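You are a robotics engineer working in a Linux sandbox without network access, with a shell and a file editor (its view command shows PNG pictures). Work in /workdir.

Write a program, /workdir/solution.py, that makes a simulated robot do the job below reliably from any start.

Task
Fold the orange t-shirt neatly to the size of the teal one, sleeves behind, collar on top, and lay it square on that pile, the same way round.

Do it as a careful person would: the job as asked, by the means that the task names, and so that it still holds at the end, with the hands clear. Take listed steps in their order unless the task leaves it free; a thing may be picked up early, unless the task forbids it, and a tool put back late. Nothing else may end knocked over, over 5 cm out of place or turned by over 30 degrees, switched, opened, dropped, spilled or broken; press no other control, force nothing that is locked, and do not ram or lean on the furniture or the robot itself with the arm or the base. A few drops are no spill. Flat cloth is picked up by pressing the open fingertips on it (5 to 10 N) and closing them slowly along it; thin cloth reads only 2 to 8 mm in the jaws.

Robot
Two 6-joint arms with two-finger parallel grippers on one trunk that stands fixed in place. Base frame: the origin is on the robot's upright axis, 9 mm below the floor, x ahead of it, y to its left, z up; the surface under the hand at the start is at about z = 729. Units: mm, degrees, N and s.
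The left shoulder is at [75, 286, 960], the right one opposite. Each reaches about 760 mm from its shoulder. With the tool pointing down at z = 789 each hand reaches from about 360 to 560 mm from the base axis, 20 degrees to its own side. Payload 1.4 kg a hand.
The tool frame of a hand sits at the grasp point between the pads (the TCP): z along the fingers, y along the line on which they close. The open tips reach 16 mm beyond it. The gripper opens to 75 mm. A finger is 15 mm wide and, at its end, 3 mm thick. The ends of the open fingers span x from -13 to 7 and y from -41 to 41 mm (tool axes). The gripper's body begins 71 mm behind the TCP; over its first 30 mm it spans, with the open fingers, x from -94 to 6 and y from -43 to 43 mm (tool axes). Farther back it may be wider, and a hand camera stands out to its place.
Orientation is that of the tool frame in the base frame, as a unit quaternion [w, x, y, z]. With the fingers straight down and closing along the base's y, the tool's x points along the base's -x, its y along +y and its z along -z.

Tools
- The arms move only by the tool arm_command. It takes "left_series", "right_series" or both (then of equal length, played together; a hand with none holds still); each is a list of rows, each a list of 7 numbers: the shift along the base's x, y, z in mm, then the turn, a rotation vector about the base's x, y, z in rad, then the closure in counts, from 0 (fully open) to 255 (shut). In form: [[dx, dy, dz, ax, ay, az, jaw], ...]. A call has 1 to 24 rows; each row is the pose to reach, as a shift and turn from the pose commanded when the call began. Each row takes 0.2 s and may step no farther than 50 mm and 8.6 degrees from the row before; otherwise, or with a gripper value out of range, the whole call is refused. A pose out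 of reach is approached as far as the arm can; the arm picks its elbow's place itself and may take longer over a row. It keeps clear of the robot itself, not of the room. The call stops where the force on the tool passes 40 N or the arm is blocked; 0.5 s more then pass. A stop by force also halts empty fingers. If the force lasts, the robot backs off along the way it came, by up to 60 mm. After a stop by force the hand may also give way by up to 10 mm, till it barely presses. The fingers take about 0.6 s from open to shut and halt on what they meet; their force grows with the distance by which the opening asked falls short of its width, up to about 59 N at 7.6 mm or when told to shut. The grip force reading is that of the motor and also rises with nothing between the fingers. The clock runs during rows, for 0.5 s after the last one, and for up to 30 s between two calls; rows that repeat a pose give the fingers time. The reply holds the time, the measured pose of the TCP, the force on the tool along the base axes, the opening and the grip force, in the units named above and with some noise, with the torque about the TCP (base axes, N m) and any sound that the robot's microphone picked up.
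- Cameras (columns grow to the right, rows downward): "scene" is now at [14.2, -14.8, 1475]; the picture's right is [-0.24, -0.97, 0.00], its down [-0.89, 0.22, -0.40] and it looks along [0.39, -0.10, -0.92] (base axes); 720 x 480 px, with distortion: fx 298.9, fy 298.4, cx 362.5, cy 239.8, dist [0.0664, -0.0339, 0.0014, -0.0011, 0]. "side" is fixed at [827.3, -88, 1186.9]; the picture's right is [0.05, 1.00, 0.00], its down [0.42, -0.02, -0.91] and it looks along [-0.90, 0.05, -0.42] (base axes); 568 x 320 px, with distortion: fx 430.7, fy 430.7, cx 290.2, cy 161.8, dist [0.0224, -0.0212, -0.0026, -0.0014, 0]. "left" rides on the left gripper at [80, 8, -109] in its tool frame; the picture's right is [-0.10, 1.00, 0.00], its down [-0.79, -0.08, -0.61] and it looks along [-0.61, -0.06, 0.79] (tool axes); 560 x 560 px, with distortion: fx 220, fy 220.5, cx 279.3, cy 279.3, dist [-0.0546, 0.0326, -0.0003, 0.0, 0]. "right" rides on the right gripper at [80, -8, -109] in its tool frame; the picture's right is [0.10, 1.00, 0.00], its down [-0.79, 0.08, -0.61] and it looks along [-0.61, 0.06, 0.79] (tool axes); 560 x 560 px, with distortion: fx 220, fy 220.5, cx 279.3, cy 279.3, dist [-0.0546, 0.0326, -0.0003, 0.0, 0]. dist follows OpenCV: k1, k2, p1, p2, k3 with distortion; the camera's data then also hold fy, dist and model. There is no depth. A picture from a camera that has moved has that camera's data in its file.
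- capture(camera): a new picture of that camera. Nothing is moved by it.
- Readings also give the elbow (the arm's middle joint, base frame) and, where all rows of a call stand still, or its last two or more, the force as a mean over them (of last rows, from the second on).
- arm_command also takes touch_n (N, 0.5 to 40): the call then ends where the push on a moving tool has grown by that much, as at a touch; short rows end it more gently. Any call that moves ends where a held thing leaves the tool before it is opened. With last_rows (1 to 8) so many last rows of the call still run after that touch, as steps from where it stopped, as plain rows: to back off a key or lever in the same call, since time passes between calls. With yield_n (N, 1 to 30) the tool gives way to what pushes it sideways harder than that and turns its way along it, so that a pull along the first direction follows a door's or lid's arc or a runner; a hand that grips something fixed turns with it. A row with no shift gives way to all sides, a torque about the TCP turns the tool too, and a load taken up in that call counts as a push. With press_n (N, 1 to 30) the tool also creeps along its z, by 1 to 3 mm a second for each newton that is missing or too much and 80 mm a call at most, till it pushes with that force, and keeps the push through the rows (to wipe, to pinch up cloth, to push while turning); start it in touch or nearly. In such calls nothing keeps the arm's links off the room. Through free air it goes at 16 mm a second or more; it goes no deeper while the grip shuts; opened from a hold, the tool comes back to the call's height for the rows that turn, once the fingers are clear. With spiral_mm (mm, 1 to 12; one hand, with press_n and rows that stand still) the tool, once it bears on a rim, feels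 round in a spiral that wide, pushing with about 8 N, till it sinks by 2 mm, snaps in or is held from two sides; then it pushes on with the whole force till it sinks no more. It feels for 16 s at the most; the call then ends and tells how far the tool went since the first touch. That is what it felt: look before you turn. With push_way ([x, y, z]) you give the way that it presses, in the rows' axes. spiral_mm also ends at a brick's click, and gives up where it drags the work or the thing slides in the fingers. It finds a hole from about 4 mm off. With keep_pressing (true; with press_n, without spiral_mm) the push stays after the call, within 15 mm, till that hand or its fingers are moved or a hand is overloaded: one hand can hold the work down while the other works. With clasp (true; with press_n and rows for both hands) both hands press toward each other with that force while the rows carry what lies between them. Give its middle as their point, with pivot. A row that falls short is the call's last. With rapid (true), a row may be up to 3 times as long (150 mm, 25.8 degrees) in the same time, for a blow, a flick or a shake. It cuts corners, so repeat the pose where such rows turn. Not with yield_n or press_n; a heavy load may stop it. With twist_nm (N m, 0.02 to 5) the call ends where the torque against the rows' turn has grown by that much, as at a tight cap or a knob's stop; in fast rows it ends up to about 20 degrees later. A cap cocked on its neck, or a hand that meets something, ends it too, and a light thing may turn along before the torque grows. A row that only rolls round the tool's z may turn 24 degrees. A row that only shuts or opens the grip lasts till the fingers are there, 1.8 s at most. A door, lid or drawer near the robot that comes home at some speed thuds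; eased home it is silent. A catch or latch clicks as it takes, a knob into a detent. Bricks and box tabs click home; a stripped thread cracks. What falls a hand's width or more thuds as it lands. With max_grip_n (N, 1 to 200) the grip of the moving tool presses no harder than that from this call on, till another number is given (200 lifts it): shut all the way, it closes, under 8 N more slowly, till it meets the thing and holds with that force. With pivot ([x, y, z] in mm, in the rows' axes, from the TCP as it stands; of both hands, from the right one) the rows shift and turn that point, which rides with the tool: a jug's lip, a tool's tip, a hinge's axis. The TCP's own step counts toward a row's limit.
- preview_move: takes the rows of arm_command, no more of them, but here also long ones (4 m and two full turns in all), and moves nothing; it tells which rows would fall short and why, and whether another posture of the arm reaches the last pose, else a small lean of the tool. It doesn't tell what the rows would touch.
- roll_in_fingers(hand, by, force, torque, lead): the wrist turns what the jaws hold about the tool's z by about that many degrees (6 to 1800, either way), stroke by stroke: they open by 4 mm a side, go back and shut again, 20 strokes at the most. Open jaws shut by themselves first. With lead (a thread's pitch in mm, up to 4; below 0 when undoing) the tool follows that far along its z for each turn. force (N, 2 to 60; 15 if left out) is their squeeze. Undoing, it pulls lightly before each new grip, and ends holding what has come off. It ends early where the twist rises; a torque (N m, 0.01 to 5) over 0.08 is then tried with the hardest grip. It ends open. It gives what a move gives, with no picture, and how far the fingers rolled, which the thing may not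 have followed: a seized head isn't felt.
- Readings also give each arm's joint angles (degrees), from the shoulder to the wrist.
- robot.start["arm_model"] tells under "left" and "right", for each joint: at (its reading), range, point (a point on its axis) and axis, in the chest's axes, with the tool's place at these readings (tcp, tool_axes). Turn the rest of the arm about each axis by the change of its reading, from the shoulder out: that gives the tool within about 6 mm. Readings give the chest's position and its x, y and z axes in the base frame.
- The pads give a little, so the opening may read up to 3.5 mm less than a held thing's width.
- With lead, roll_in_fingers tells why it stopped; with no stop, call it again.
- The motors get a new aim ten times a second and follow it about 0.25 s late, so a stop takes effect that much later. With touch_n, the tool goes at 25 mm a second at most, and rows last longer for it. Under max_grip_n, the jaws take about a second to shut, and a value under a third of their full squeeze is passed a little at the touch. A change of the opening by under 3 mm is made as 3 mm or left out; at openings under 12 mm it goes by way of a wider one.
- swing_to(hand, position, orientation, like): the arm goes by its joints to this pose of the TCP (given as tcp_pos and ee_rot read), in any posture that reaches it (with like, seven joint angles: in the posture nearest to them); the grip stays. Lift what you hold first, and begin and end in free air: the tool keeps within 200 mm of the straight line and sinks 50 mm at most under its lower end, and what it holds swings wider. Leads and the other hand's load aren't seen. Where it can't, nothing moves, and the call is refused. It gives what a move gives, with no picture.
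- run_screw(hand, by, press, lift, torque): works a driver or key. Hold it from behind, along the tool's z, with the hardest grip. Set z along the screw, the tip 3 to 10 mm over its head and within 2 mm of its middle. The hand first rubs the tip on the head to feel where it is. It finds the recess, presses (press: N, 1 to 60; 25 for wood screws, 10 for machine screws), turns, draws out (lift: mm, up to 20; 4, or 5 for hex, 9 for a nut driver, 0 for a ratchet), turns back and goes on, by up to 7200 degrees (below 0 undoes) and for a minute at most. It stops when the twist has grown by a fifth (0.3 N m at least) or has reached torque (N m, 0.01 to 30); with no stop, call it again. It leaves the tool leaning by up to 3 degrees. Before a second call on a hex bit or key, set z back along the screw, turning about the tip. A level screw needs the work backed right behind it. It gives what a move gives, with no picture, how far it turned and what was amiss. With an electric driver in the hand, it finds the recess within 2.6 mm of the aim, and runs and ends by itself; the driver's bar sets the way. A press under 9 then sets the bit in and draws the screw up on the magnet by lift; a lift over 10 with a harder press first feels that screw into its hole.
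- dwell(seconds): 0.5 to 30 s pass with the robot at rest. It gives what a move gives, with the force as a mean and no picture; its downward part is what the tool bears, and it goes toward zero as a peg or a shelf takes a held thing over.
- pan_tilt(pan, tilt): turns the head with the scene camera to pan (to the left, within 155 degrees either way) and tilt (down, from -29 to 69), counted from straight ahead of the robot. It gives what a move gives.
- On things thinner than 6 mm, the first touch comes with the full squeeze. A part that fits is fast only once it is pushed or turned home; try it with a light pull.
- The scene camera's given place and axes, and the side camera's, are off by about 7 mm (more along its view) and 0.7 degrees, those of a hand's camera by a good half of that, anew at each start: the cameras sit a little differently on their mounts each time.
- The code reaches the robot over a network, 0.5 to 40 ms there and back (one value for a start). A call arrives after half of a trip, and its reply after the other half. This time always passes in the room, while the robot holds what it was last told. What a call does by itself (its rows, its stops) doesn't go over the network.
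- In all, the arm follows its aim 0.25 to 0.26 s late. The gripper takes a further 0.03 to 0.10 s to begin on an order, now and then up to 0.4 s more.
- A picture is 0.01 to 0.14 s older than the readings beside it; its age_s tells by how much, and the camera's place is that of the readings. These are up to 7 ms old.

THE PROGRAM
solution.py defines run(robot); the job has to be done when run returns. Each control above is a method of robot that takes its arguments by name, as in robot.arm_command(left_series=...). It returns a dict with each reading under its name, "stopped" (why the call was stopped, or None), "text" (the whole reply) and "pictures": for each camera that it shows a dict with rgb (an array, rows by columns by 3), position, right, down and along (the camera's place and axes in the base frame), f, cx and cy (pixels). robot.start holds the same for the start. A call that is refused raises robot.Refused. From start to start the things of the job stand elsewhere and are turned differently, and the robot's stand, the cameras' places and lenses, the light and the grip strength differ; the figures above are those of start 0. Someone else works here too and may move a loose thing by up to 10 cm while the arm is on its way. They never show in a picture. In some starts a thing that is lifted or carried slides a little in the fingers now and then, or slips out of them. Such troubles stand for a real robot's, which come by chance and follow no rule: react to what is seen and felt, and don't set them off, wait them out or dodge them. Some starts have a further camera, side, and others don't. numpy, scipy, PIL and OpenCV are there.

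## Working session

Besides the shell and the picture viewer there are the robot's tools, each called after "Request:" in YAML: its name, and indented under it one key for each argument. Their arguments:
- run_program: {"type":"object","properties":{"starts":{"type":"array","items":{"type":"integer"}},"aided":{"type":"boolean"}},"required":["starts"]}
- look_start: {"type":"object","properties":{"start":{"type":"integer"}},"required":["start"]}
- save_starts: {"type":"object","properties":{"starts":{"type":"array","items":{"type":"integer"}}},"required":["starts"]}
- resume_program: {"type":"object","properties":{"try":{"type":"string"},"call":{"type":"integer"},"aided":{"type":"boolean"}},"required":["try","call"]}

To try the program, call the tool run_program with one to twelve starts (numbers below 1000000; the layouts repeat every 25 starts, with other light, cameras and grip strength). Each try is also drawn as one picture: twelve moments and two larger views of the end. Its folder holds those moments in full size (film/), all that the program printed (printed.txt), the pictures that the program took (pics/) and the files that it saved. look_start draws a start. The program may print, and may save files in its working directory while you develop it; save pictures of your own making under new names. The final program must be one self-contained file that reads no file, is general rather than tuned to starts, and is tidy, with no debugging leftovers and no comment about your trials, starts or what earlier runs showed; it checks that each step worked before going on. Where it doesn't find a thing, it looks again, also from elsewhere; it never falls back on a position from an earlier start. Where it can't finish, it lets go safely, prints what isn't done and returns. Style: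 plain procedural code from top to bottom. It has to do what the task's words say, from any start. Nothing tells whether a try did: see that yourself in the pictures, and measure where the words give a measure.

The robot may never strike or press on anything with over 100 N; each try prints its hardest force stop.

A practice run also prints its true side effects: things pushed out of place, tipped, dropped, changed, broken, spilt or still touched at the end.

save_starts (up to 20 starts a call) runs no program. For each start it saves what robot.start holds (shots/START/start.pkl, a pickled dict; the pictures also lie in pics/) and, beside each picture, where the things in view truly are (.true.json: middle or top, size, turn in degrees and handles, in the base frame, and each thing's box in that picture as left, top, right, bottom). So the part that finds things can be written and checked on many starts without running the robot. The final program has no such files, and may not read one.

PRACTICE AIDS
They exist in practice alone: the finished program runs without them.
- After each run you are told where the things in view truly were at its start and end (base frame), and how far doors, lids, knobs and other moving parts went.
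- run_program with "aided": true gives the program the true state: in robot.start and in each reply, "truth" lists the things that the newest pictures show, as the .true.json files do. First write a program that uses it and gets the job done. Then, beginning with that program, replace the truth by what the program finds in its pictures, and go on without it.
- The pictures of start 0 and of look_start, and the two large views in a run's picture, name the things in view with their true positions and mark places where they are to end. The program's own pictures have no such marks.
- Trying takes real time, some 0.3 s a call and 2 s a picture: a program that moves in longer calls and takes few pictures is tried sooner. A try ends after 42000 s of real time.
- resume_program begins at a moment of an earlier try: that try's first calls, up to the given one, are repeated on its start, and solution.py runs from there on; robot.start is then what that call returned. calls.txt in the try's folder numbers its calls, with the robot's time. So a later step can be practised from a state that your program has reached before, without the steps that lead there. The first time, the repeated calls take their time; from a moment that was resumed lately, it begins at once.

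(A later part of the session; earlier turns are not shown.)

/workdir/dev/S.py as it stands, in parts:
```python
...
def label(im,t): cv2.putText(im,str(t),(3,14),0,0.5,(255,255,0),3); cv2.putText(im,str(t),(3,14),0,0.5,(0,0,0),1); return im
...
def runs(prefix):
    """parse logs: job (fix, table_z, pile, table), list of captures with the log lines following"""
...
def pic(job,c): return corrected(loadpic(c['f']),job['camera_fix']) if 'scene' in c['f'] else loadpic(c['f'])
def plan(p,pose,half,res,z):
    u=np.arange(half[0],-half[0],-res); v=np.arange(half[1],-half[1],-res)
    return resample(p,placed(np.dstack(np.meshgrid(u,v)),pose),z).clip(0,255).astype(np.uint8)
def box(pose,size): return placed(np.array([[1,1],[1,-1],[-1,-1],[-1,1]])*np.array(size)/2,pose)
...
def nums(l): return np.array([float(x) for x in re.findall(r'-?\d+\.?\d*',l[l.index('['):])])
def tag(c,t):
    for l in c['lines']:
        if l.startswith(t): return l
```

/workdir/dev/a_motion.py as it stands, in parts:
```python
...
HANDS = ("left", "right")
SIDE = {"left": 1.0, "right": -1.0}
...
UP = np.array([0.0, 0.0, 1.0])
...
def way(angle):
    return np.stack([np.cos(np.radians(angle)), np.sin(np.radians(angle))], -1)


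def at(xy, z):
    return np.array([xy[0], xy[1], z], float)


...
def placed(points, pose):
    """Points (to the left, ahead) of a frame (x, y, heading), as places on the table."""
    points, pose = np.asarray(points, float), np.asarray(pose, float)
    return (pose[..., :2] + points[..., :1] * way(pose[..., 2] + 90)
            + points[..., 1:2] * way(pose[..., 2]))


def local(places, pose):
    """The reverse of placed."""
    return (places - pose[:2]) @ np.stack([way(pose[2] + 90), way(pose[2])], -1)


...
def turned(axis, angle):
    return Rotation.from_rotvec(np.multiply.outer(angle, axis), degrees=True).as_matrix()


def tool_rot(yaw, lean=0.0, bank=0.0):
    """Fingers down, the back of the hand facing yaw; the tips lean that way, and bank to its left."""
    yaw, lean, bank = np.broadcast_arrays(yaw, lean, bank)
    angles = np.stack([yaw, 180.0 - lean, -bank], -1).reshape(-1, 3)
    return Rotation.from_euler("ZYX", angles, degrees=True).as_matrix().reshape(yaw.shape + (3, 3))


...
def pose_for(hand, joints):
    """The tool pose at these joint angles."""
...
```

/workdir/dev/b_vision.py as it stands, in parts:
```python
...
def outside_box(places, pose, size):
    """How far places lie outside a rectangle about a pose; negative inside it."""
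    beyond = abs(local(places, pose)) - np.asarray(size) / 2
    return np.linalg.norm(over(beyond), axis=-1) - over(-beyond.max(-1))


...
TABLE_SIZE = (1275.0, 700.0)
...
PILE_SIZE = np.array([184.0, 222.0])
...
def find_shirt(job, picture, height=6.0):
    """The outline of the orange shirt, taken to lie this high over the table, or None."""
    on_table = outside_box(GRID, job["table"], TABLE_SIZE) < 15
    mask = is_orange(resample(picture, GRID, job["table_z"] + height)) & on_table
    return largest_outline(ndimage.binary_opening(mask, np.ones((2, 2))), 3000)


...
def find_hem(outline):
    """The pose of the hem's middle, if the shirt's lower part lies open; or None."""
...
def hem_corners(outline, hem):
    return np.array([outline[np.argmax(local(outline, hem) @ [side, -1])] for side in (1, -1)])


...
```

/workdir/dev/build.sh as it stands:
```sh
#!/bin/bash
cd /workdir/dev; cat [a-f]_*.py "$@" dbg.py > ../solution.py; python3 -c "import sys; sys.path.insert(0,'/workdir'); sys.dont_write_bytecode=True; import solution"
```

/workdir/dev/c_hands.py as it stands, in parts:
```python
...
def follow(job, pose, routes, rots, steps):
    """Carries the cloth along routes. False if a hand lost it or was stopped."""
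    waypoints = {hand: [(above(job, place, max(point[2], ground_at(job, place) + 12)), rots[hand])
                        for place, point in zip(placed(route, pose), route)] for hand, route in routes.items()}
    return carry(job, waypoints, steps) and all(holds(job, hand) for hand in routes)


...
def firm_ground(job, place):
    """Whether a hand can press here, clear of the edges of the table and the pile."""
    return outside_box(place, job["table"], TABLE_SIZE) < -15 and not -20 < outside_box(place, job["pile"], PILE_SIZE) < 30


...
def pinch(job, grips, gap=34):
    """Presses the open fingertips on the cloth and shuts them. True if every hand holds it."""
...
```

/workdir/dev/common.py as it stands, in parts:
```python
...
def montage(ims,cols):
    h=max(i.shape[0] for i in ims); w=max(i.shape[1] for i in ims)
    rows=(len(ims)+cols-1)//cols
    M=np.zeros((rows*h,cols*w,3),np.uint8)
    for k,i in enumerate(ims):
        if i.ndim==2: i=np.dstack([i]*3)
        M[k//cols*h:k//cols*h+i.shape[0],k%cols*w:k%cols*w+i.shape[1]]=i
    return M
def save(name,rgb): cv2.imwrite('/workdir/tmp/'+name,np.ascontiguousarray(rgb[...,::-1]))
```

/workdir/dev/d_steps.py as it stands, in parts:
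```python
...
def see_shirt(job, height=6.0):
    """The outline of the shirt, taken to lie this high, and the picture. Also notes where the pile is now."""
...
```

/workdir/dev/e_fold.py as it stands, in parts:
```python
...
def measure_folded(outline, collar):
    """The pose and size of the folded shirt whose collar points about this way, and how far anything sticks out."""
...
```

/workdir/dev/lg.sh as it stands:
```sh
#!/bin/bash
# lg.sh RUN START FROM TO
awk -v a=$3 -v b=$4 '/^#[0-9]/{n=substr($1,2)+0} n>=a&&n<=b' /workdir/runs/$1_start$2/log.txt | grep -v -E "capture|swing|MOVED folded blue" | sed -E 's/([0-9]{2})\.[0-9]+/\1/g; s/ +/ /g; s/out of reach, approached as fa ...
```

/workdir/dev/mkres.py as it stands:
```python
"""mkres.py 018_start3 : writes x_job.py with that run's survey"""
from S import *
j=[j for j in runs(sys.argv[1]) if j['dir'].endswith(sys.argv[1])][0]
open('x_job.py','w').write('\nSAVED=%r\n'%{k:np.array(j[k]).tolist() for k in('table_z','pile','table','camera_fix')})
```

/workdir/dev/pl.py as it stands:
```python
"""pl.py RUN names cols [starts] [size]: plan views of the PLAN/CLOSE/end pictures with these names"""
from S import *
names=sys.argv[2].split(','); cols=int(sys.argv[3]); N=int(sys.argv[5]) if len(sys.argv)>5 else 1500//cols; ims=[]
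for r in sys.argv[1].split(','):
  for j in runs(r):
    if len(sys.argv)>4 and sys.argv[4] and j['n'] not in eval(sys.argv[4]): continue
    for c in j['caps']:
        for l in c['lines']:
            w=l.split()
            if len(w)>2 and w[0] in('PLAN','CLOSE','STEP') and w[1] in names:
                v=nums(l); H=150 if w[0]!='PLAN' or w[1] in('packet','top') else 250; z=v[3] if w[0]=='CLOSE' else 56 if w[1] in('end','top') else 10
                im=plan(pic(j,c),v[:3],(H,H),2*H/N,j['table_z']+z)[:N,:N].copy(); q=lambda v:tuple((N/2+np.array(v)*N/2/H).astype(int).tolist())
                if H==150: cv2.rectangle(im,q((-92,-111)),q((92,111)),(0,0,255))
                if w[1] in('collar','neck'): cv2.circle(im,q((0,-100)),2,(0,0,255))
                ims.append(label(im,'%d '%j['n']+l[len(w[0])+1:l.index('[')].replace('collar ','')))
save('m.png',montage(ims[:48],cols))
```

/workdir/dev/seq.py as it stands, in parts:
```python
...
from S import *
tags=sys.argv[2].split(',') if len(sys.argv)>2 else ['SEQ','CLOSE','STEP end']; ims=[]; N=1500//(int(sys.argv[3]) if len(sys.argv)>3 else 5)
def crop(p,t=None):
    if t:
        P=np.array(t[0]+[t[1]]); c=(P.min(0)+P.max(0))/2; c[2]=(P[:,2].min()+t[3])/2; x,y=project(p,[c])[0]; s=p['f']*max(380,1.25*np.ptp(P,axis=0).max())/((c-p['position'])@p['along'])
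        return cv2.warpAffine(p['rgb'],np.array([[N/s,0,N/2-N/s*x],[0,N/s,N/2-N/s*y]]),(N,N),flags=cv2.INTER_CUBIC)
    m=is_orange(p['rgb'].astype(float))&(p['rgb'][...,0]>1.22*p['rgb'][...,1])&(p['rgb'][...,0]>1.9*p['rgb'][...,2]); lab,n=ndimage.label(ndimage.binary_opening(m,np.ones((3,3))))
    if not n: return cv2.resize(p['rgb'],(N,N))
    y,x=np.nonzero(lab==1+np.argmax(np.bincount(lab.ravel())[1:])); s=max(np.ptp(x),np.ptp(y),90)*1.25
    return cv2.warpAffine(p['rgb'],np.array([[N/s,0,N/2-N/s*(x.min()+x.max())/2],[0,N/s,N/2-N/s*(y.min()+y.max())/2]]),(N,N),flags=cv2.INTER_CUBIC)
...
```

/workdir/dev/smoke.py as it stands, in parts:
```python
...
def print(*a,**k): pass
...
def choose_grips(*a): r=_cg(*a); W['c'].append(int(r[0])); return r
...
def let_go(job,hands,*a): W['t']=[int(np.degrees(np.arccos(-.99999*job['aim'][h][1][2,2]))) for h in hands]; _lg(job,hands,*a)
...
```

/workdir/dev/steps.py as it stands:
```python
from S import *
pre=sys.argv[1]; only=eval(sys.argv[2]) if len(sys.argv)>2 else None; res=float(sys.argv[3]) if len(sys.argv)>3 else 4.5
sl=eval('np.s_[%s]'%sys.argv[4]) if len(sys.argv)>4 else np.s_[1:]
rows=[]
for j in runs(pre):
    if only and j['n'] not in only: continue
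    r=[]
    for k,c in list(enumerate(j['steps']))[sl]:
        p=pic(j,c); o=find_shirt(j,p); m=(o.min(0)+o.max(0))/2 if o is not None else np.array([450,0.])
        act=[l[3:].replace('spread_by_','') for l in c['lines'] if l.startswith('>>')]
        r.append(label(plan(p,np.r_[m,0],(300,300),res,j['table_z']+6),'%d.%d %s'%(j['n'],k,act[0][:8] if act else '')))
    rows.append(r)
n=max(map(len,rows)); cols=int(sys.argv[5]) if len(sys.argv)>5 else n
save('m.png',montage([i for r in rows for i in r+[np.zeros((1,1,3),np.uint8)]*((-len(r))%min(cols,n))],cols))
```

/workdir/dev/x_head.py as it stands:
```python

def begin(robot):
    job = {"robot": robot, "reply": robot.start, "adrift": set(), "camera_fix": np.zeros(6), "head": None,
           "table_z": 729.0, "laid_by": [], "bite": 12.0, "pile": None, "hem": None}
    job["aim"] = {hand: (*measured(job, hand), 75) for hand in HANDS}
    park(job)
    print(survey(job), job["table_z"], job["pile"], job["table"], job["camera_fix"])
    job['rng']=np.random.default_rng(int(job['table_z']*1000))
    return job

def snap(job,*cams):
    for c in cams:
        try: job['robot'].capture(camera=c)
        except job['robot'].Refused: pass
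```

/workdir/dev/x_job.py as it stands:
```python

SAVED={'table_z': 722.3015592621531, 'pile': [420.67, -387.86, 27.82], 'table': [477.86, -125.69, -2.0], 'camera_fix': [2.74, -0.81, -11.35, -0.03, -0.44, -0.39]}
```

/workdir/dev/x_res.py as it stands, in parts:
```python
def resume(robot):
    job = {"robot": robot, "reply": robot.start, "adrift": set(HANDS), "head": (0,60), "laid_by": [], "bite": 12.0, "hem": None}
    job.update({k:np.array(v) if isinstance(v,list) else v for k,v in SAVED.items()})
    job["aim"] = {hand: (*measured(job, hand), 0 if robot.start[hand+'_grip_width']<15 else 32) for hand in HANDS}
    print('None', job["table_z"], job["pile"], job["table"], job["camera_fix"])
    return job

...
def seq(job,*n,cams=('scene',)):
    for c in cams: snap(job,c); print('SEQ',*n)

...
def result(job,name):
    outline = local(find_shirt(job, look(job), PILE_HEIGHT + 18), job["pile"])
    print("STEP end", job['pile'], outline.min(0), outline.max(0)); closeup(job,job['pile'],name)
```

```bash
cd /workdir/dev; python3 sum.py 037; head -1 ../runs/037_start0/log.txt; cat > row.py <<'E'
"""row.py RUNS [starts] [size] [per line]: S1, strip, packet first/last, end, closeup for each start (last attempt)"""
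from S import *
N=int(sys.argv[3]) if len(sys.argv)>3 else 150; ims=[]
for r in sys.argv[1].split(','):
  for j in runs(r):
    if len(sys.argv)>2 and sys.argv[2] and j['n'] not in eval(sys.argv[2]): continue
    got={}
    for c in j['caps']:
        for l in c['lines']:
            w=l.split()
            if len(w)>2 and w[0] in('PLAN','CLOSE','STEP') and w[1] in('S1','strip','packet','end','top','T'):
                if w[1]=='S1': got={}
                if w[1]!='packet' or 'packet' not in got: got['end' if w[1]=='top' else w[1]]=(c,l,w)
    if not got: continue
    for k in('S1','strip','packet','end','T'):
        if k not in got: ims.append(np.zeros((N,N,3),np.uint8)); continue
        c,l,w=got[k]; v=nums(l); H=240 if k in('S1','strip') else 150; z=v[3] if w[0]=='CLOSE' else 56 if k=='end' else 10
        im=plan(pic(j,c),v[:3],(H,H),2*H/N,j['table_z']+z)[:N,:N].copy(); q=lambda v:tuple((N/2+np.array(v)*N/2/H).astype(int).tolist())
        if H==150: cv2.rectangle(im,q((-92,-111)),q((92,111)),(0,0,255))
        ims.append(label(im,'%d '%j['n']+l[len(w[0])+len(w[1])+2:l.index('[')]))
save('m.png',montage(ims,5*(int(sys.argv[4]) if len(sys.argv)>4 else 2)))
E
python3 row.py 037
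```

```text
0 t229.3 OK variant 1 spread 414 HEM 285 (22 w92 m0.85) S1@63 S2@80 H4@91 sl sl T@112
1 t172.9 OK variant 0 spread 411 HEM 294 (20 w96 m0.77) S1@66 !reach79 set_down spread 477
2 t163.3 OK variant 0 spread 427 spread 405 spread 431 HEM spread 447
4 t241.3 OK variant 1 spread 434 HEM 288 (20 w101 m0.83) S1@67 S2@84 H4@95 sl sl T@116
7 t236.4 OK variant 0 spread 412 HEM PM56 304 PM62 (26 w91 m0.83) S1@63 S2@80 H4@91 sl sl T@112
8 t235.2 OK variant 0 spread 408 HEM 276 (29 w103 m0.54) S1@63 S2@80 H4@91 sl sl T@112 !body118
12 t174.3 OK variant 0 spread 405 !reach54 PM54 HEM spread draw_nearer spread 494 !reach78 set_down !reach79 spread 501 PM99
15 t157.2 OK variant 0 spread 409 HEM 281 (28 w99 m0.82) S1@66 miss miss miss set_down
17 t160.1 OK variant 1 spread miss spread 408 PM60 !reach63 spread 484 spread 425
19 t162.3 OK variant 0 spread draw_nearer spread 392 spread 364 spread 322
20 t309.4 OK variant 1 spread 418 spread 510 PM66 spread 490 PM80 HEM 299 (17 w102 m0.83) S1@95 S2@112 H4@123 sl sl T@144
21 t252.5 OK variant 0 spread 444 HEM 293 (25 w87 m0.70) S1@68 S2@85 H4@96 sl sl sl T@121 PM126
/workdir/runs/037_start0
```

View /workdir/tmp/m.png

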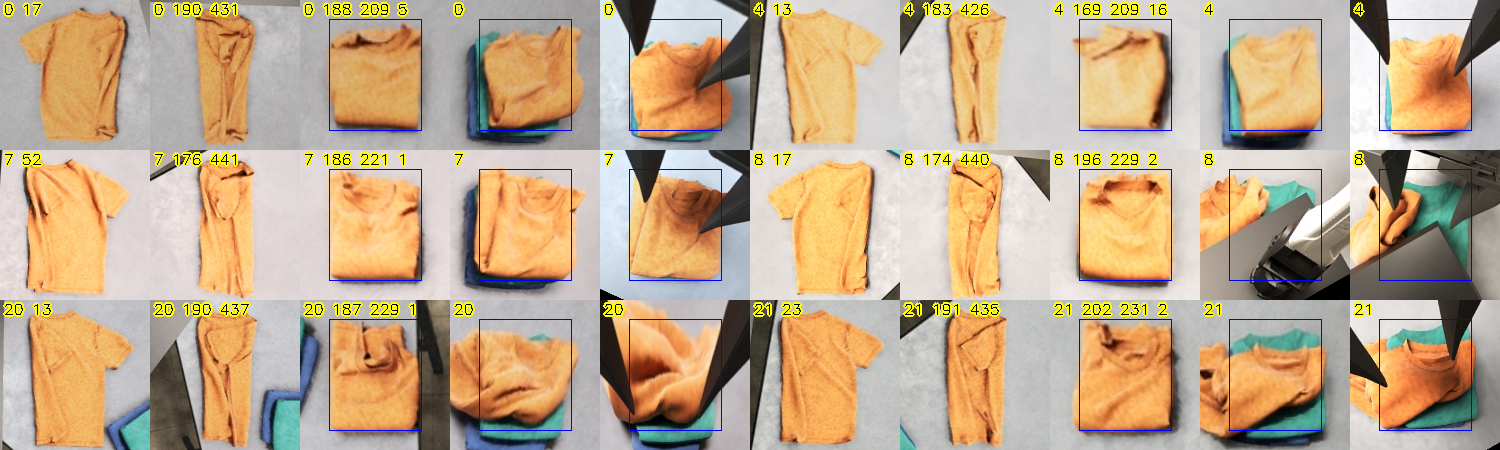

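```bash
cd /workdir/dev
python3 steps.py 037 "[2,12,17,19,20]" 5 0:; for s in 0 4 7 8 20 21; do grep -A6 ">> draw_onto" ../runs/037_start$s/log.txt | grep -A1 " n1 " | tr '\n' ' ' | sed 's/ \+/ /g'; echo; done; ./lg.sh 037 1 77 80 300; ./lg.sh 037 15 71 95 160 | grep -A1 -E "n5|neck|pinch" | grep -v "^--"
```

```text
#117 t217.0 arm_c n1 | r [ 405 -285 750] F[ 0 1 11] w7.0 << pinch r [ 406. -295.] yaw0 lean0 True 
#121 t227.5 arm_c n1 | r [ 558 -325 745] F[1 0 9] w7.1 << pinch r [ 559. -332.] yaw-15 lean5 True 
#117 t223.2 arm_c n1 | r [ 354 -168 744] F[ 0 2 11] w5.9 << pinch r [ 355. -176.] yaw20 lean0 True 
#117 t224.0 arm_c n1 | r [ 257 -242 740] F[1 1 9] w8.7 << pinch r [ 254. -249.] yaw-30 lean-10 True 
#149 t292.5 arm_c n1 | l [572 211 734] F[ 3 -1 10] w5.5 << pinch l [575. 213.] yaw30 lean10 True 
#126 t238.4 arm_c n1 | r [467 18 734] F[4 3 9] w4.5 << pinch r [466. 2.] yaw-5 lean5 True 
#77 t119 n9 | l [ 258 151 1065] F[ 0 0 -1] w1.9 | r [ 486 67 1055] F[7 5 3] w3.2
#78 t123 n12 | l [ 760 173 1141] F[-10 0 -2] w1.9 | r [ 663 -180 1143] F[-11 -2 -7] w3.2
#79 t125 n18 | l [560 232 919] F[-1 -1 2] w1.9 | r [ 466 -125 923] F[-1 0 -1] w2.9 !! left hand : row 7 (row 7: joint 6 at its end (1 is at the shoulder); short by 5.0 mm and 15 degrees)
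>> set_down
#80 t126 n1 | r [ 465 -126 922] F[3 2 0] w32
PLAN neck 24 w105 [414 -27 -11] [ -7.1 -47]
#73 t104 n12 | r [471 70 867] F[-9 -8 -2] w32
#75 t107 n5 | r [484 66 735] F[2 4 8] w32
#76 t108 n1 | r [484 64 733] F[0 0 7] w0.0
<< pinch r [490. 61.] yaw-10 lean25 False
PLAN neck 61 w102 [414. -23 -9.23] [ 0.12 -47]
#81 t117 n11 | r [461 74 868] F[-8 -7 -1] w32
#83 t120 n5 | r [468 73 736] F[5 5 8] w32
#84 t120 n1 | r [468 70 734] F[0 0 7] w0.0
<< pinch r [473. 70.] yaw-10 lean20 False
PLAN neck 66 w95 [412 -29 -7.79] [ -2.77 -48]
#89 t130 n12 | r [449 75 874] F[-8 -6 -1] w32
#91 t132 n5 | r [454 72 736] F[1 1 7] w32
#92 t134 n1 | r [454 70 734] F[1 1 7] w0.0
<< pinch r [459. 67.] yaw-5 lean15 False
>> set_down
```

View /workdir/tmp/m.png

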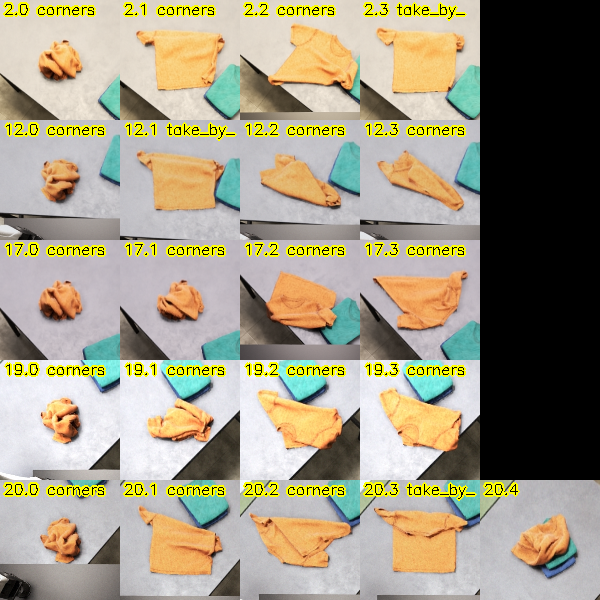

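```bash
cd /workdir/dev; grep -h "PLAN strip" ../runs/037_start{0,7,20,21}/log.txt | sed 's/\.[0-9]*//g; s/ \+/ /g' | awk 'NR%2==0'; ls ../runs/037_start21/pics | head -4; python3 mkres.py 037_start21; cat > x_t.py <<'E'

def run(robot):
    job=resume(robot); job['adrift']=set(); pile=job['pile']
    folded,size,jut=measure_folded(see_shirt(job,12)[0],pile[2]); pile=job['pile']
    u=T['inset']-size[0]/2; place=placed([u,T['v']],folded); hand='right'
    grips=choose_grips(job,{hand:(place,folded[2]+90)},1.0)[1]
    rot=turned(at(way(folded[2]),0),T['bank'])@grips[hand][1]
    pinch(job,{hand:(place,rot)},T['gap']); seq(job,'pinched')
    start,aside=local(place,pile); rot=turned(UP,pile[2]-folded[2])@rot; v=T['v']
    for part in T['route'](start,aside,u,v):
        follow(job,pile,{hand:part},{hand:rot},[T['step']]*len(part)); seq(job,*np.round(part[-1]))
    let_go(job,[hand],T['open']); result(job,'T')
E
cat > x_v.py <<'E'

T=dict(inset=26,v=0,bank=12,gap=70,step=20,open=60,route=lambda s,a,u,v:[[(s-10,a,50),(s-40,v,105),(50,v,110)],[(0,v,70),(u-12,v,60),(u,v,52)]])
E
./build.sh x_head.py x_job.py x_res.py x_v.py x_t.py; python3 -c "
from S import *
print((turned(at(way(0.),0),12)@tool_rot(0))[:,2])"
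```

```text
PLAN strip 190 431 [ 417 -30 -177] [186 182 172 160 154 148 144 138 138]
PLAN strip 176 441 [456 118 147] [169 161 156 163 165 165 165 166 167 ]
PLAN strip 190 437 [384 52 126] [186 177 164 159 153 149 147 148 143]
PLAN strip 191 435 [492 207 140] [183 186 186 182 181 179 177 173 164]
000_left.json
000_left.png
000_right.json
000_right.png
[ 0.   0.2 -1. ]
```

Request:
resume_program:
  try: "037_start21"
  call: 121
  aided: true

```text
start 21: the program ran to its end; ended at 257 s after 17 calls; force stops 0; side effects: none; picture: runs/038_start21/film.png
truly, at the start (base frame, mm): orange t-shirt middle [434.0, 268.0, 740.0], its own corners (two of the hem, then the upper outer ends) [[398.0, 275.0, 712.0], [433.0, 244.0, 712.0], [451.0, 179.0, 711.0], [453.0, 362.0, 711.0]], the middle of its top edge [499.0, 268.0, 712.0], 21% lying open; folded teal t-shirt middle [458.0, -170.0, 741.0], turned -94.0 degrees; folded blue t-shirt middle [457.0, -169.0, 720.0], turned -96.0 degrees
truly, at the end (base frame, mm): orange t-shirt middle [429.0, -162.0, 759.0], its own corners (two of the hem, then the upper outer ends) [[544.0, -91.0, 745.0], [547.0, -181.0, 767.0], [416.0, -135.0, 761.0], [365.0, -166.0, 765.0]], the middle of its top edge [519.0, -185.0, 782.0], 25% lying open
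```

```bash
cd /workdir/dev; python3 seq.py 038 "SEQ,CLOSE,STEP end" 6; ./lg.sh 038 21 3 9 100
```

```text
#3 t235 n3 | r [466 6 753] F[1 0 2] w69
#4 t236 n5 | r [463 6 736] F[ 4 1 13] w69
#5 t242 n1 | r [466 10 733] F[-2 -2 10] w5.9
<< pinch r [466. 6.] yaw-5 lean5 True
SEQ pinched
#7 t245 n13 | r [ 455 -122 826] F[ 7 3 -2] w5.6
SEQ 50 0 110
PILE MOVED folded teal t-shirt [458, -170, 741] [456, -231, 741] -94 -86
#9 t248 n10 | r [ 448 -246 778] F[0 0 2] w5.6
```

View /workdir/tmp/m.png

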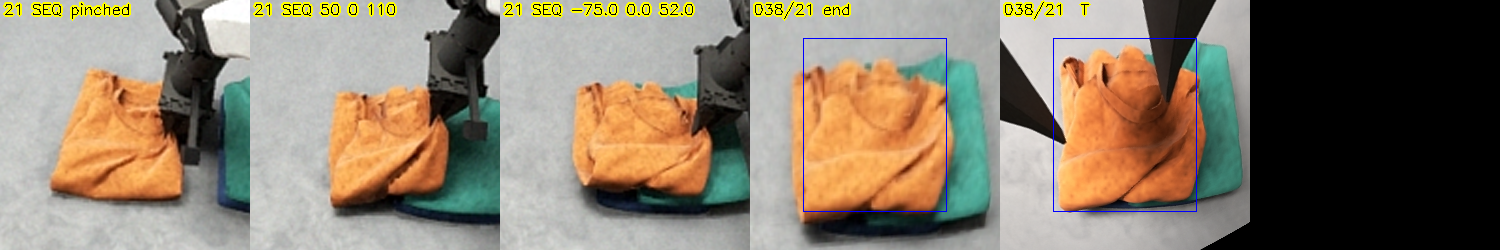

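```bash
cd /workdir/dev
cat > x_t.py <<'E'

def run(robot):
    job=resume(robot); job['adrift']=set(); pile=job['pile']
    folded,size,jut=measure_folded(see_shirt(job,12)[0],pile[2]); pile=job['pile']
    g=np.array(T['grip'](size/2)); place=placed(g,folded); hand='right'
    grips=choose_grips(job,{hand:(place,folded[2]+T['axis'])},1.0)[1]
    rot=turned(at(way(folded[2]+T['axis']-90),0),T['bank'])@grips[hand][1]
    pinch(job,{hand:(place,rot)},T['gap'])
    rot=turned(UP,pile[2]-folded[2])@rot
    for part in T['route'](local(place,pile),g):
        follow(job,pile,{hand:part},{hand:rot},[T['step']]*len(part)); seq(job,*np.round(part[-1]))
    let_go(job,[hand],T['open']); result(job,'T')
E
cat > x_v.py <<'E'

T=dict(grip=lambda h:(0,20-h[1]),axis=0,bank=8,gap=60,step=25,open=50,route=lambda s,g:[[(s[0],s[1]+15,70),(s[0],s[1]+70,170),(s[0],s[1]+160,240),(s[0],s[1]+190,300),(0,110,300)],[(0,110,260),(0,50,225),(0,-30,160)],[(0,g[1]+15,90),(0,g[1],55)]])
E
./build.sh x_head.py x_job.py x_res.py x_v.py x_t.py
```

```text
(no output)
```

Request:
resume_program:
  try: "037_start21"
  call: 121
  aided: true

```text
start 21: the program ran to its end; ended at 259 s after 19 calls; force stops 0; side effects: none; picture: runs/039_start21/film.png
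truly, at the start (base frame, mm): orange t-shirt middle [434.0, 268.0, 740.0], its own corners (two of the hem, then the upper outer ends) [[398.0, 275.0, 712.0], [433.0, 244.0, 712.0], [451.0, 179.0, 711.0], [453.0, 362.0, 711.0]], the middle of its top edge [499.0, 268.0, 712.0], 21% lying open; folded teal t-shirt middle [458.0, -170.0, 741.0], turned -94.0 degrees; folded blue t-shirt middle [457.0, -169.0, 720.0], turned -96.0 degrees
truly, at the end (base frame, mm): orange t-shirt middle [426.0, -174.0, 770.0], its own corners (two of the hem, then the upper outer ends) [[565.0, -127.0, 761.0], [557.0, -227.0, 762.0], [409.0, -138.0, 790.0], [360.0, -180.0, 768.0]], the middle of its top edge [506.0, -197.0, 798.0], 24% lying open
```

```bash
cd /workdir/dev; cat > x_v.py <<'E'

T=dict(grip=lambda h:(0,h[1]-45),axis=180,bank=8,gap=70,step=25,open=50,route=lambda s,g:[[(s[0],s[1]-15,70),(s[0],s[1]-70,160),(s[0],s[1]-150,220),(s[0],s[1]-180,280),(0,-110,280)],[(0,-110,240),(0,-55,205),(0,20,145)],[(0,g[1]-15,90),(0,g[1],55)]])
E
./build.sh x_head.py x_job.py x_res.py x_v.py x_t.py
```

```text
(no output)
```

Request:
resume_program:
  try: "037_start21"
  call: 121
  aided: true

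```text
start 21: the program ran to its end; ended at 269 s after 23 calls; force stops 0; side effects: none; picture: runs/040_start21/film.png
truly, at the start (base frame, mm): orange t-shirt middle [434.0, 268.0, 740.0], its own corners (two of the hem, then the upper outer ends) [[398.0, 275.0, 712.0], [433.0, 244.0, 712.0], [451.0, 179.0, 711.0], [453.0, 362.0, 711.0]], the middle of its top edge [499.0, 268.0, 712.0], 21% lying open; folded teal t-shirt middle [458.0, -170.0, 741.0], turned -94.0 degrees; folded blue t-shirt middle [457.0, -169.0, 720.0], turned -96.0 degrees
truly, at the end (base frame, mm): orange t-shirt middle [450.0, 80.0, 723.0], its own corners (two of the hem, then the upper outer ends) [[569.0, 122.0, 734.0], [567.0, 49.0, 720.0], [440.0, 120.0, 732.0], [385.0, 71.0, 726.0]], the middle of its top edge [538.0, 57.0, 721.0], 28% lying open
```

```bash
cd /workdir/dev; python3 seq.py 039,040 "SEQ,CLOSE,STEP end" 5; ./lg.sh 039 21 5 5 100; ./lg.sh 040 21 5 5 100; grep -h MOVED ../runs/0{39,40}*/log.txt; python3 -c "
from PIL import Image; i=Image.open('/workdir/tmp/m.png'); i.resize((1100,440)).save('/workdir/tmp/m.png')"
```

```text
#5 t238 n1 | r [393 94 740] F[ 2 2 11] w8.8
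<< pinch r [380. 92.] yaw85 lean5 True
#5 t238 n1 | r [543 64 739] F[-1 -1 2] w32
```

View /workdir/tmp/m.png

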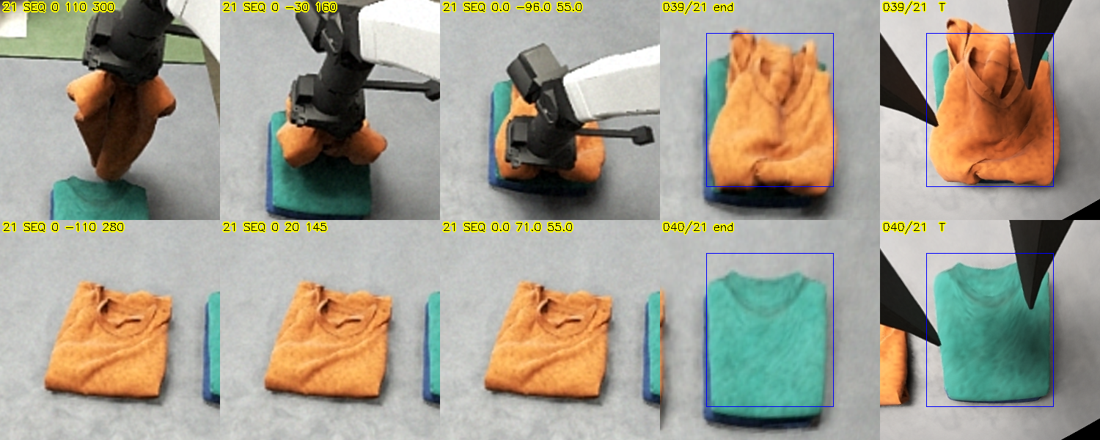

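```bash
cd /workdir/dev; ./lg.sh 040 21 3 5 260; python3 seq.py 037 "SEQ,CLOSE" 6 "[0,4,7]"; ls ../runs/037_start{0,4,7}/pics/000_side.png; ls ../runs/037_start0/film
```

```text
#3 t235 n3 | r [545 64 749] F[-9 -5 2] w69
#4 t236 n5 | r [549 61 743] F[ 0 -1 3] w69 !! right hand : row 2 (row 2: the arm is stretched; short by 7.0 mm and 2.0 degrees)
#5 t238 n1 | r [543 64 739] F[-1 -1 2] w32
../runs/037_start0/pics/000_side.png
../runs/037_start4/pics/000_side.png
../runs/037_start7/pics/000_side.png
00_0s.png
01_16s.png
02_23s.png
03_30s.png
04_43s.png
05_66s.png
06_98s.png
07_110s.png
08_144s.png
09_174s.png
10_211s.png
11_229s.png
```

View /workdir/tmp/m.png

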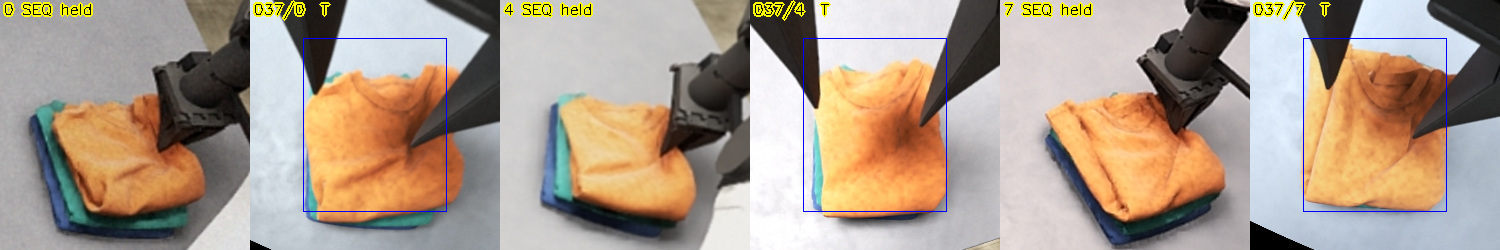

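```bash
cd /workdir/dev
sed -i "s|^    g=np.array(T\['grip'\]|    if T.get('stage'):\n        goal=np.r_[placed(T['stage'][:2],pile),pile[2]+T['stage'][2]]; slide(job,{'left':(0,-30)},np.array([between(folded,goal,s) for s in np.linspace(0,1,5)]))\n        folded,size,jut=measure_folded(see_shirt(job,12)[0],goal[2]); print('SEQ staged')\n&|" x_t.py
cat > x_v.py <<'E'

T=dict(stage=(235,70,0),grip=lambda h:(20-h[0],-28),axis=90,bank=10,gap=60,step=20,open=50,route=lambda s,g:[[(*(s+(g-s)*k),h) for k,h in p] for p in([(.03,50),(.15,110),(.4,135)],[(.65,125),(.85,90),(1,62),(1,52)])])
E
./build.sh x_head.py x_job.py x_res.py x_v.py x_t.py
```

```text
(no output)
```

Request:
resume_program:
  try: "037_start21"
  call: 121
  aided: true

```text
start 21: the program ran to its end; ended at 264 s after 20 calls; force stops 0; side effects: none; picture: runs/041_start21/film.png
truly, at the start (base frame, mm): orange t-shirt middle [434.0, 268.0, 740.0], its own corners (two of the hem, then the upper outer ends) [[398.0, 275.0, 712.0], [433.0, 244.0, 712.0], [451.0, 179.0, 711.0], [453.0, 362.0, 711.0]], the middle of its top edge [499.0, 268.0, 712.0], 21% lying open; folded teal t-shirt middle [458.0, -170.0, 741.0], turned -94.0 degrees; folded blue t-shirt middle [457.0, -169.0, 720.0], turned -96.0 degrees
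truly, at the end (base frame, mm): orange t-shirt middle [426.0, -170.0, 765.0], its own corners (two of the hem, then the upper outer ends) [[539.0, -97.0, 775.0], [537.0, -174.0, 759.0], [410.0, -139.0, 771.0], [365.0, -192.0, 763.0]], the middle of its top edge [516.0, -170.0, 784.0], 27% lying open
```

```bash
cd /workdir/dev; cat > x_v.py <<'E'

T=dict(stage=(220,170,0),grip=lambda h:(20-h[0],24-h[1]),axis=50,bank=10,gap=60,step=20,open=50,route=lambda s,g:[[(*(s+(g-s)*k),h) for k,h in p] for p in([(.02,50),(.1,90),(.4,110)],[(.65,105),(.85,85),(1,62),(1,52)])])
E
./build.sh x_head.py x_job.py x_res.py x_v.py x_t.py
```

```text
(no output)
```

Request:
resume_program:
  try: "037_start21"
  call: 121
  aided: true

```text
start 21: the program ran to its end; ended at 268 s after 21 calls; force stops 0; side effects: none; picture: runs/042_start21/film.png
truly, at the start (base frame, mm): orange t-shirt middle [434.0, 268.0, 740.0], its own corners (two of the hem, then the upper outer ends) [[398.0, 275.0, 712.0], [433.0, 244.0, 712.0], [451.0, 179.0, 711.0], [453.0, 362.0, 711.0]], the middle of its top edge [499.0, 268.0, 712.0], 21% lying open; folded teal t-shirt middle [458.0, -170.0, 741.0], turned -94.0 degrees; folded blue t-shirt middle [457.0, -169.0, 720.0], turned -96.0 degrees
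truly, at the end (base frame, mm): orange t-shirt middle [420.0, -172.0, 763.0], its own corners (two of the hem, then the upper outer ends) [[531.0, -94.0, 772.0], [537.0, -178.0, 759.0], [409.0, -142.0, 770.0], [363.0, -191.0, 764.0]], the middle of its top edge [512.0, -184.0, 764.0], 29% lying open
```

```bash
cd /workdir/dev; sed -i 's/N=1500\/\//N=1150\/\//' seq.py; python3 seq.py 041,042 "SEQ,CLOSE,STEP end" 5; grep -h -B1 "<< pinch" ../runs/0{41,42}*/log.txt | cut -c1-80; grep -h MOVED ../runs/0{41,42}*/log.txt
```

```text
#9 t249.3 arm_c n1 | r [499  -6 734] F[-4 -2 11] w5.2
<< pinch r [502. -15.] yaw0 lean10 True
--
#10 t251.6 arm_c n1 | r [563 -29 741] F[-3  0  8] w7.3
<< pinch r [551. -41.] yaw-215 lean-10 True
PILE MOVED folded teal t-shirt [457.0, -171.0, 741.0] [454.0, -176.0, 741.0] -95.0 -94.0
PILE MOVED folded blue t-shirt [456.0, -170.0, 720.0] [453.0, -174.0, 720.0] -97.0 -97.0
```

View /workdir/tmp/m.png

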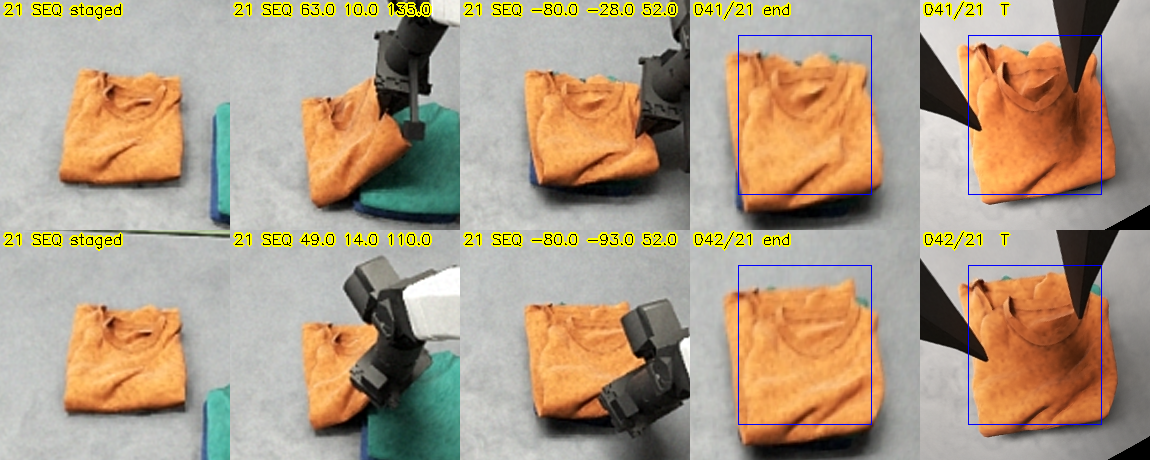

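```bash
cd /workdir/dev
sed -i "s|^    let_go(job,\[hand\],T\['open'\]); result(job,'T')|    let_go(job,[hand],T['open'])\n    for _ in range(T.get('fix',0)):\n        folded,size,jut=measure_folded(see_shirt(job,54)[0],pile[2]); print('STEP end',pile,local(folded[:2],pile),folded[2]-pile[2],size,jut)\n        slide(job,{hand:(0,0)},np.array([between(folded,pile,s) for s in np.linspace(0,1,4)]))\n    folded,size,jut=measure_folded(see_shirt(job,54)[0],pile[2]); print('STEP end',pile,local(folded[:2],pile),folded[2]-pile[2],size,jut); closeup(job,pile,'T')|" x_t.py
cat > x_v.py <<'E'

T=dict(fix=1,stage=(220,170,0),grip=lambda h:(18-h[0],-58),axis=75,bank=10,gap=56,step=20,open=50,route=lambda s,g:[[(*(s+(g-s)*k),h) for k,h in p] for p in([(.02,50),(.1,100),(.4,125),(.65,115),(.85,88),(1,62),(1,52)],)])
E
./build.sh x_head.py x_job.py x_res.py x_v.py x_t.py
```

```text
(no output)
```

Request:
resume_program:
  try: "037_start21"
  call: 121
  aided: true

```text
start 21: the program ran to its end; ended at 279 s after 24 calls; force stops 0; side effects: none; picture: runs/043_start21/film.png
truly, at the start (base frame, mm): orange t-shirt middle [434.0, 268.0, 740.0], its own corners (two of the hem, then the upper outer ends) [[398.0, 275.0, 712.0], [433.0, 244.0, 712.0], [451.0, 179.0, 711.0], [453.0, 362.0, 711.0]], the middle of its top edge [499.0, 268.0, 712.0], 21% lying open; folded teal t-shirt middle [458.0, -170.0, 741.0], turned -94.0 degrees; folded blue t-shirt middle [457.0, -169.0, 720.0], turned -96.0 degrees
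truly, at the end (base frame, mm): orange t-shirt middle [433.0, -175.0, 764.0], its own corners (two of the hem, then the upper outer ends) [[553.0, -122.0, 771.0], [553.0, -188.0, 762.0], [422.0, -139.0, 772.0], [369.0, -187.0, 765.0]], the middle of its top edge [526.0, -187.0, 765.0], 30% lying open
```

```bash
cd /workdir/dev; python3 seq.py 043 "SEQ,CLOSE,STEP end" 5; ./lg.sh 043 21 9 30 130 | grep -v " n1[0-9] \| n1 .*w49"
```

```text
#9 t249 n5 | r [580 -37 739] F[ 2 2 14] w55
#10 t255 n1 | r [588 -34 738] F[-5 -3 9] w6.6
<< pinch r [586. -41.] yaw-5 lean26 True
#11 t261 n24 | r [ 391 -244 785] F[4 2 0] w6.6
#12 t261 n1 | r [ 392 -244 781] F[0 1 5] w6.6
SEQ -82 -58 52
#14 t262 n1 | r [ 390 -248 778] F[1 0 2] w50
#15 t264 n4 | r [ 366 -251 886] F[-1 -1 -3] w50
#16 t265 n7 | l [191 542 996] F[1 1 1] w74 | r [ 188 -538 995] F[-1 4 -3] w50
STEP end [ 457. -171 -3.74] [-3.2 -0.83] 0.9667728489134992 [209 237] 3.185742596994004
>> slide
#18 t268 n8 | r [ 450 -176 860] F[-9 -2 0] w74
#20 t274 n9 | l [191 542 996] F[1 3 1] w74 | r [ 188 -539 996] F[0 0 1] w74
STEP end [ 457. -171 -3.74] [-3.24 -0.98] 1.0020799870936208 [210 237] 2.8013992394618583
#22 t276 n8 | r [ 419 -171 892] F[1 0 0] w74
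CLOSE T [ 457. -171 -3.74] 57
#24 t279 n8 | l [191 542 996] F[1 1 2] w74 | r [ 187 -536 994] F[ 2 -3 2] w74
```

View /workdir/tmp/m.png

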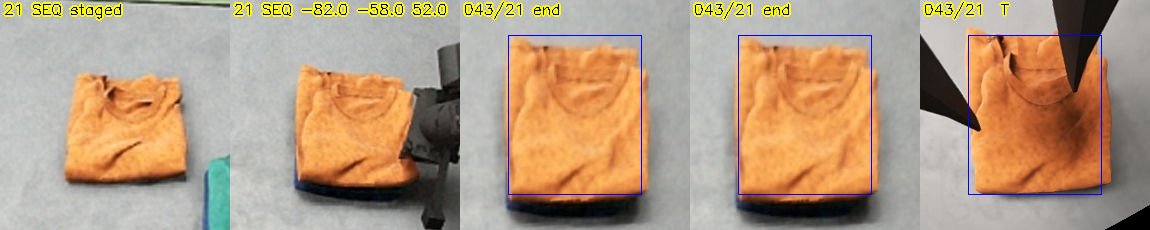

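```bash
cd /workdir/dev
python3 pl.py 037 strip,packet 6 "[0,4,8,20]" 200; python3 - <<'E'
from PIL import Image
i=Image.open('/workdir/tmp/m.png'); N=200; T=[i.crop((k%6*N,k//6*N,k%6*N+N,k//6*N+N)) for k in range(16)]
o=Image.new('RGB',(N*4,N*2))
for s in range(4): o.paste(T[4*s+1],(s*N,0)); o.paste(T[4*s+2],(s*N,N))
o.resize((1120,560),Image.BICUBIC).save('/workdir/tmp/m.png')
E
./lg.sh 037 20 131 137 150; ./lg.sh 037 8 99 105 150
```

```text
#131 t250 n3 | l [334 232 752] F[-1 1 2] w48 | r [231 155 756] F[ 0 -1 3] w48
#132 t252 n5 | l [330 230 732] F[1 0 4] w48 | r [237 167 741] F[-1 2 12] w47
#133 t254 n1 | l [331 227 731] F[1 0 4] w1.5 | r [246 169 741] F[ 0 -2 11] w3.8
<< pinch l [329. 228.] yaw35 lean-30 r [233. 157.] yaw75 lean20 True
#134 t259 n20 | l [545 -57 759] F[-10 5 3] w1.5 | r [ 448 -142 756] F[-3 -1 2] w3.6
#135 t260 n1 | l [546 -57 758] F[-5 3 2] w20 | r [ 449 -142 756] F[-4 -1 1] w19
#136 t262 n6 | l [569 -97 790] F[ 1 -1 0] w20 | r [ 474 -183 786] F[ 3 0 -2] w19
#137 t263 n1 | l [569 -97 789] F[ 0 -1 0] w20 | r [ 474 -182 786] F[ 2 0 -2] w19
#99 t170 n3 | l [241 -19 759] F[-1 2 2] w34 | r [ 255 -147 756] F[0 0 2] w34
#100 t172 n5 | l [249 -31 741] F[-1 1 10] w34 | r [ 256 -141 738] F[-1 -1 8] w33
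#101 t178 n1 | l [253 -34 741] F[-1 1 10] w2.4 | r [ 257 -140 739] F[-1 1 6] w5.1
<< pinch l [242. -24.] yaw-85 lean25 r [ 252. -143.] yaw-85 lean-25 True
#102 t184 n20 | l [608 22 765] F[-10 4 1] w2.4 | r [ 624 -104 768] F[-12 0 4] w4.8
#103 t190 n1 | l [608 20 767] F[ 3 -2 0] w20 | r [ 624 -103 768] F[-1 -1 1] w19
#104 t192 n6 | l [646 32 778] F[ 0 -1 -2] w20 | r [664 -99 786] F[10 2 -2] w19
#105 t193 n1 | l [646 32 778] F[-1 -1 -2] w20 | r [ 664 -100 787] F[ 4 1 -2] w19
```

View /workdir/tmp/m.png

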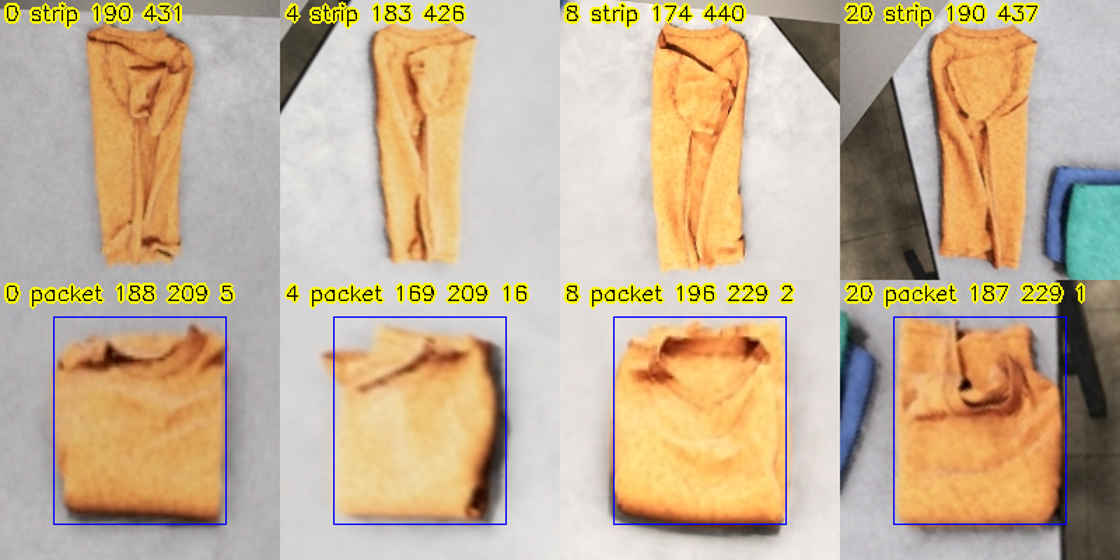

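```bash
cd /workdir/dev; cat > v12.py <<'E'
from S import *
for j in runs('037'):
  for k in {2:[1,3],12:[1],20:[1],17:[2]}.get(j['n'],[]):
    c=j['steps'][k]; o=find_shirt(j,pic(j,c)); h=find_hem(o); T=np.array(c['truth'][0])[:2,:2]
    j['aim']={x:(*pose_for(x,[SIDE[x]*62,0,100,70,0,0]),32) for x in HANDS}
    print(j['n'],k,'A%.0f'%cv2.contourArea(o.astype(np.float32)),h,T.ravel(),'pile',outside_box(T,j['pile'],PILE_SIZE),'table',outside_box(T,j['table'],TABLE_SIZE))
    if h is not None:
        inw=h[2]+np.array([-45,45]); sp=list(zip(hem_corners(o,h)+20*way(inw),inw)); print('  ',[int(choose_grips(j,dict(zip(hs,sp)),.3)[0]) for hs in itertools.permutations(HANDS)],[firm_ground(j,p) for p,_ in sp])
ims=[]
for j in runs('037'):
  if j['n'] in(2,12,17,19,20,8):
    im=plan(pic(j,j['steps'][0]),np.array([500,0,0.]),(750,500),4,j['table_z']).copy(); cv2.polylines(im,[np.round(([750,500]-local(box(j['table'],TABLE_SIZE),np.array([500,0,0.])))/4).astype(np.int32)],True,(255,0,0)); ims.append(label(im,j['n']))
save('m.png',montage(ims,3))
E
python3 v12.py
```

```text
2 1 A92108 None [372. 162. 418. -77.] pile [228.   44.4] table [ -90.1 -276.3]
2 3 A99482 [359.2  43.   -3.3] [360. 193. 373. -90.] pile [257.2   4.9] table [ -61.3 -249.5]
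   [18, 971] [True, False]
12 1 A87466 [347.6 196.1  -2.7] [353. 338. 365.  39.] pile [289.6  30.3] table [-171.  -198.6]
   [18, 2749] [True, False]
17 2 A72530 None [ 559.  116.  448. -152.] pile [269.1  51.8] table [-173.7 -298.6]
20 1 A86142 None [315. 335. 308.  48.] pile [316.2 210.5] table [-317.9  -90.4]
```

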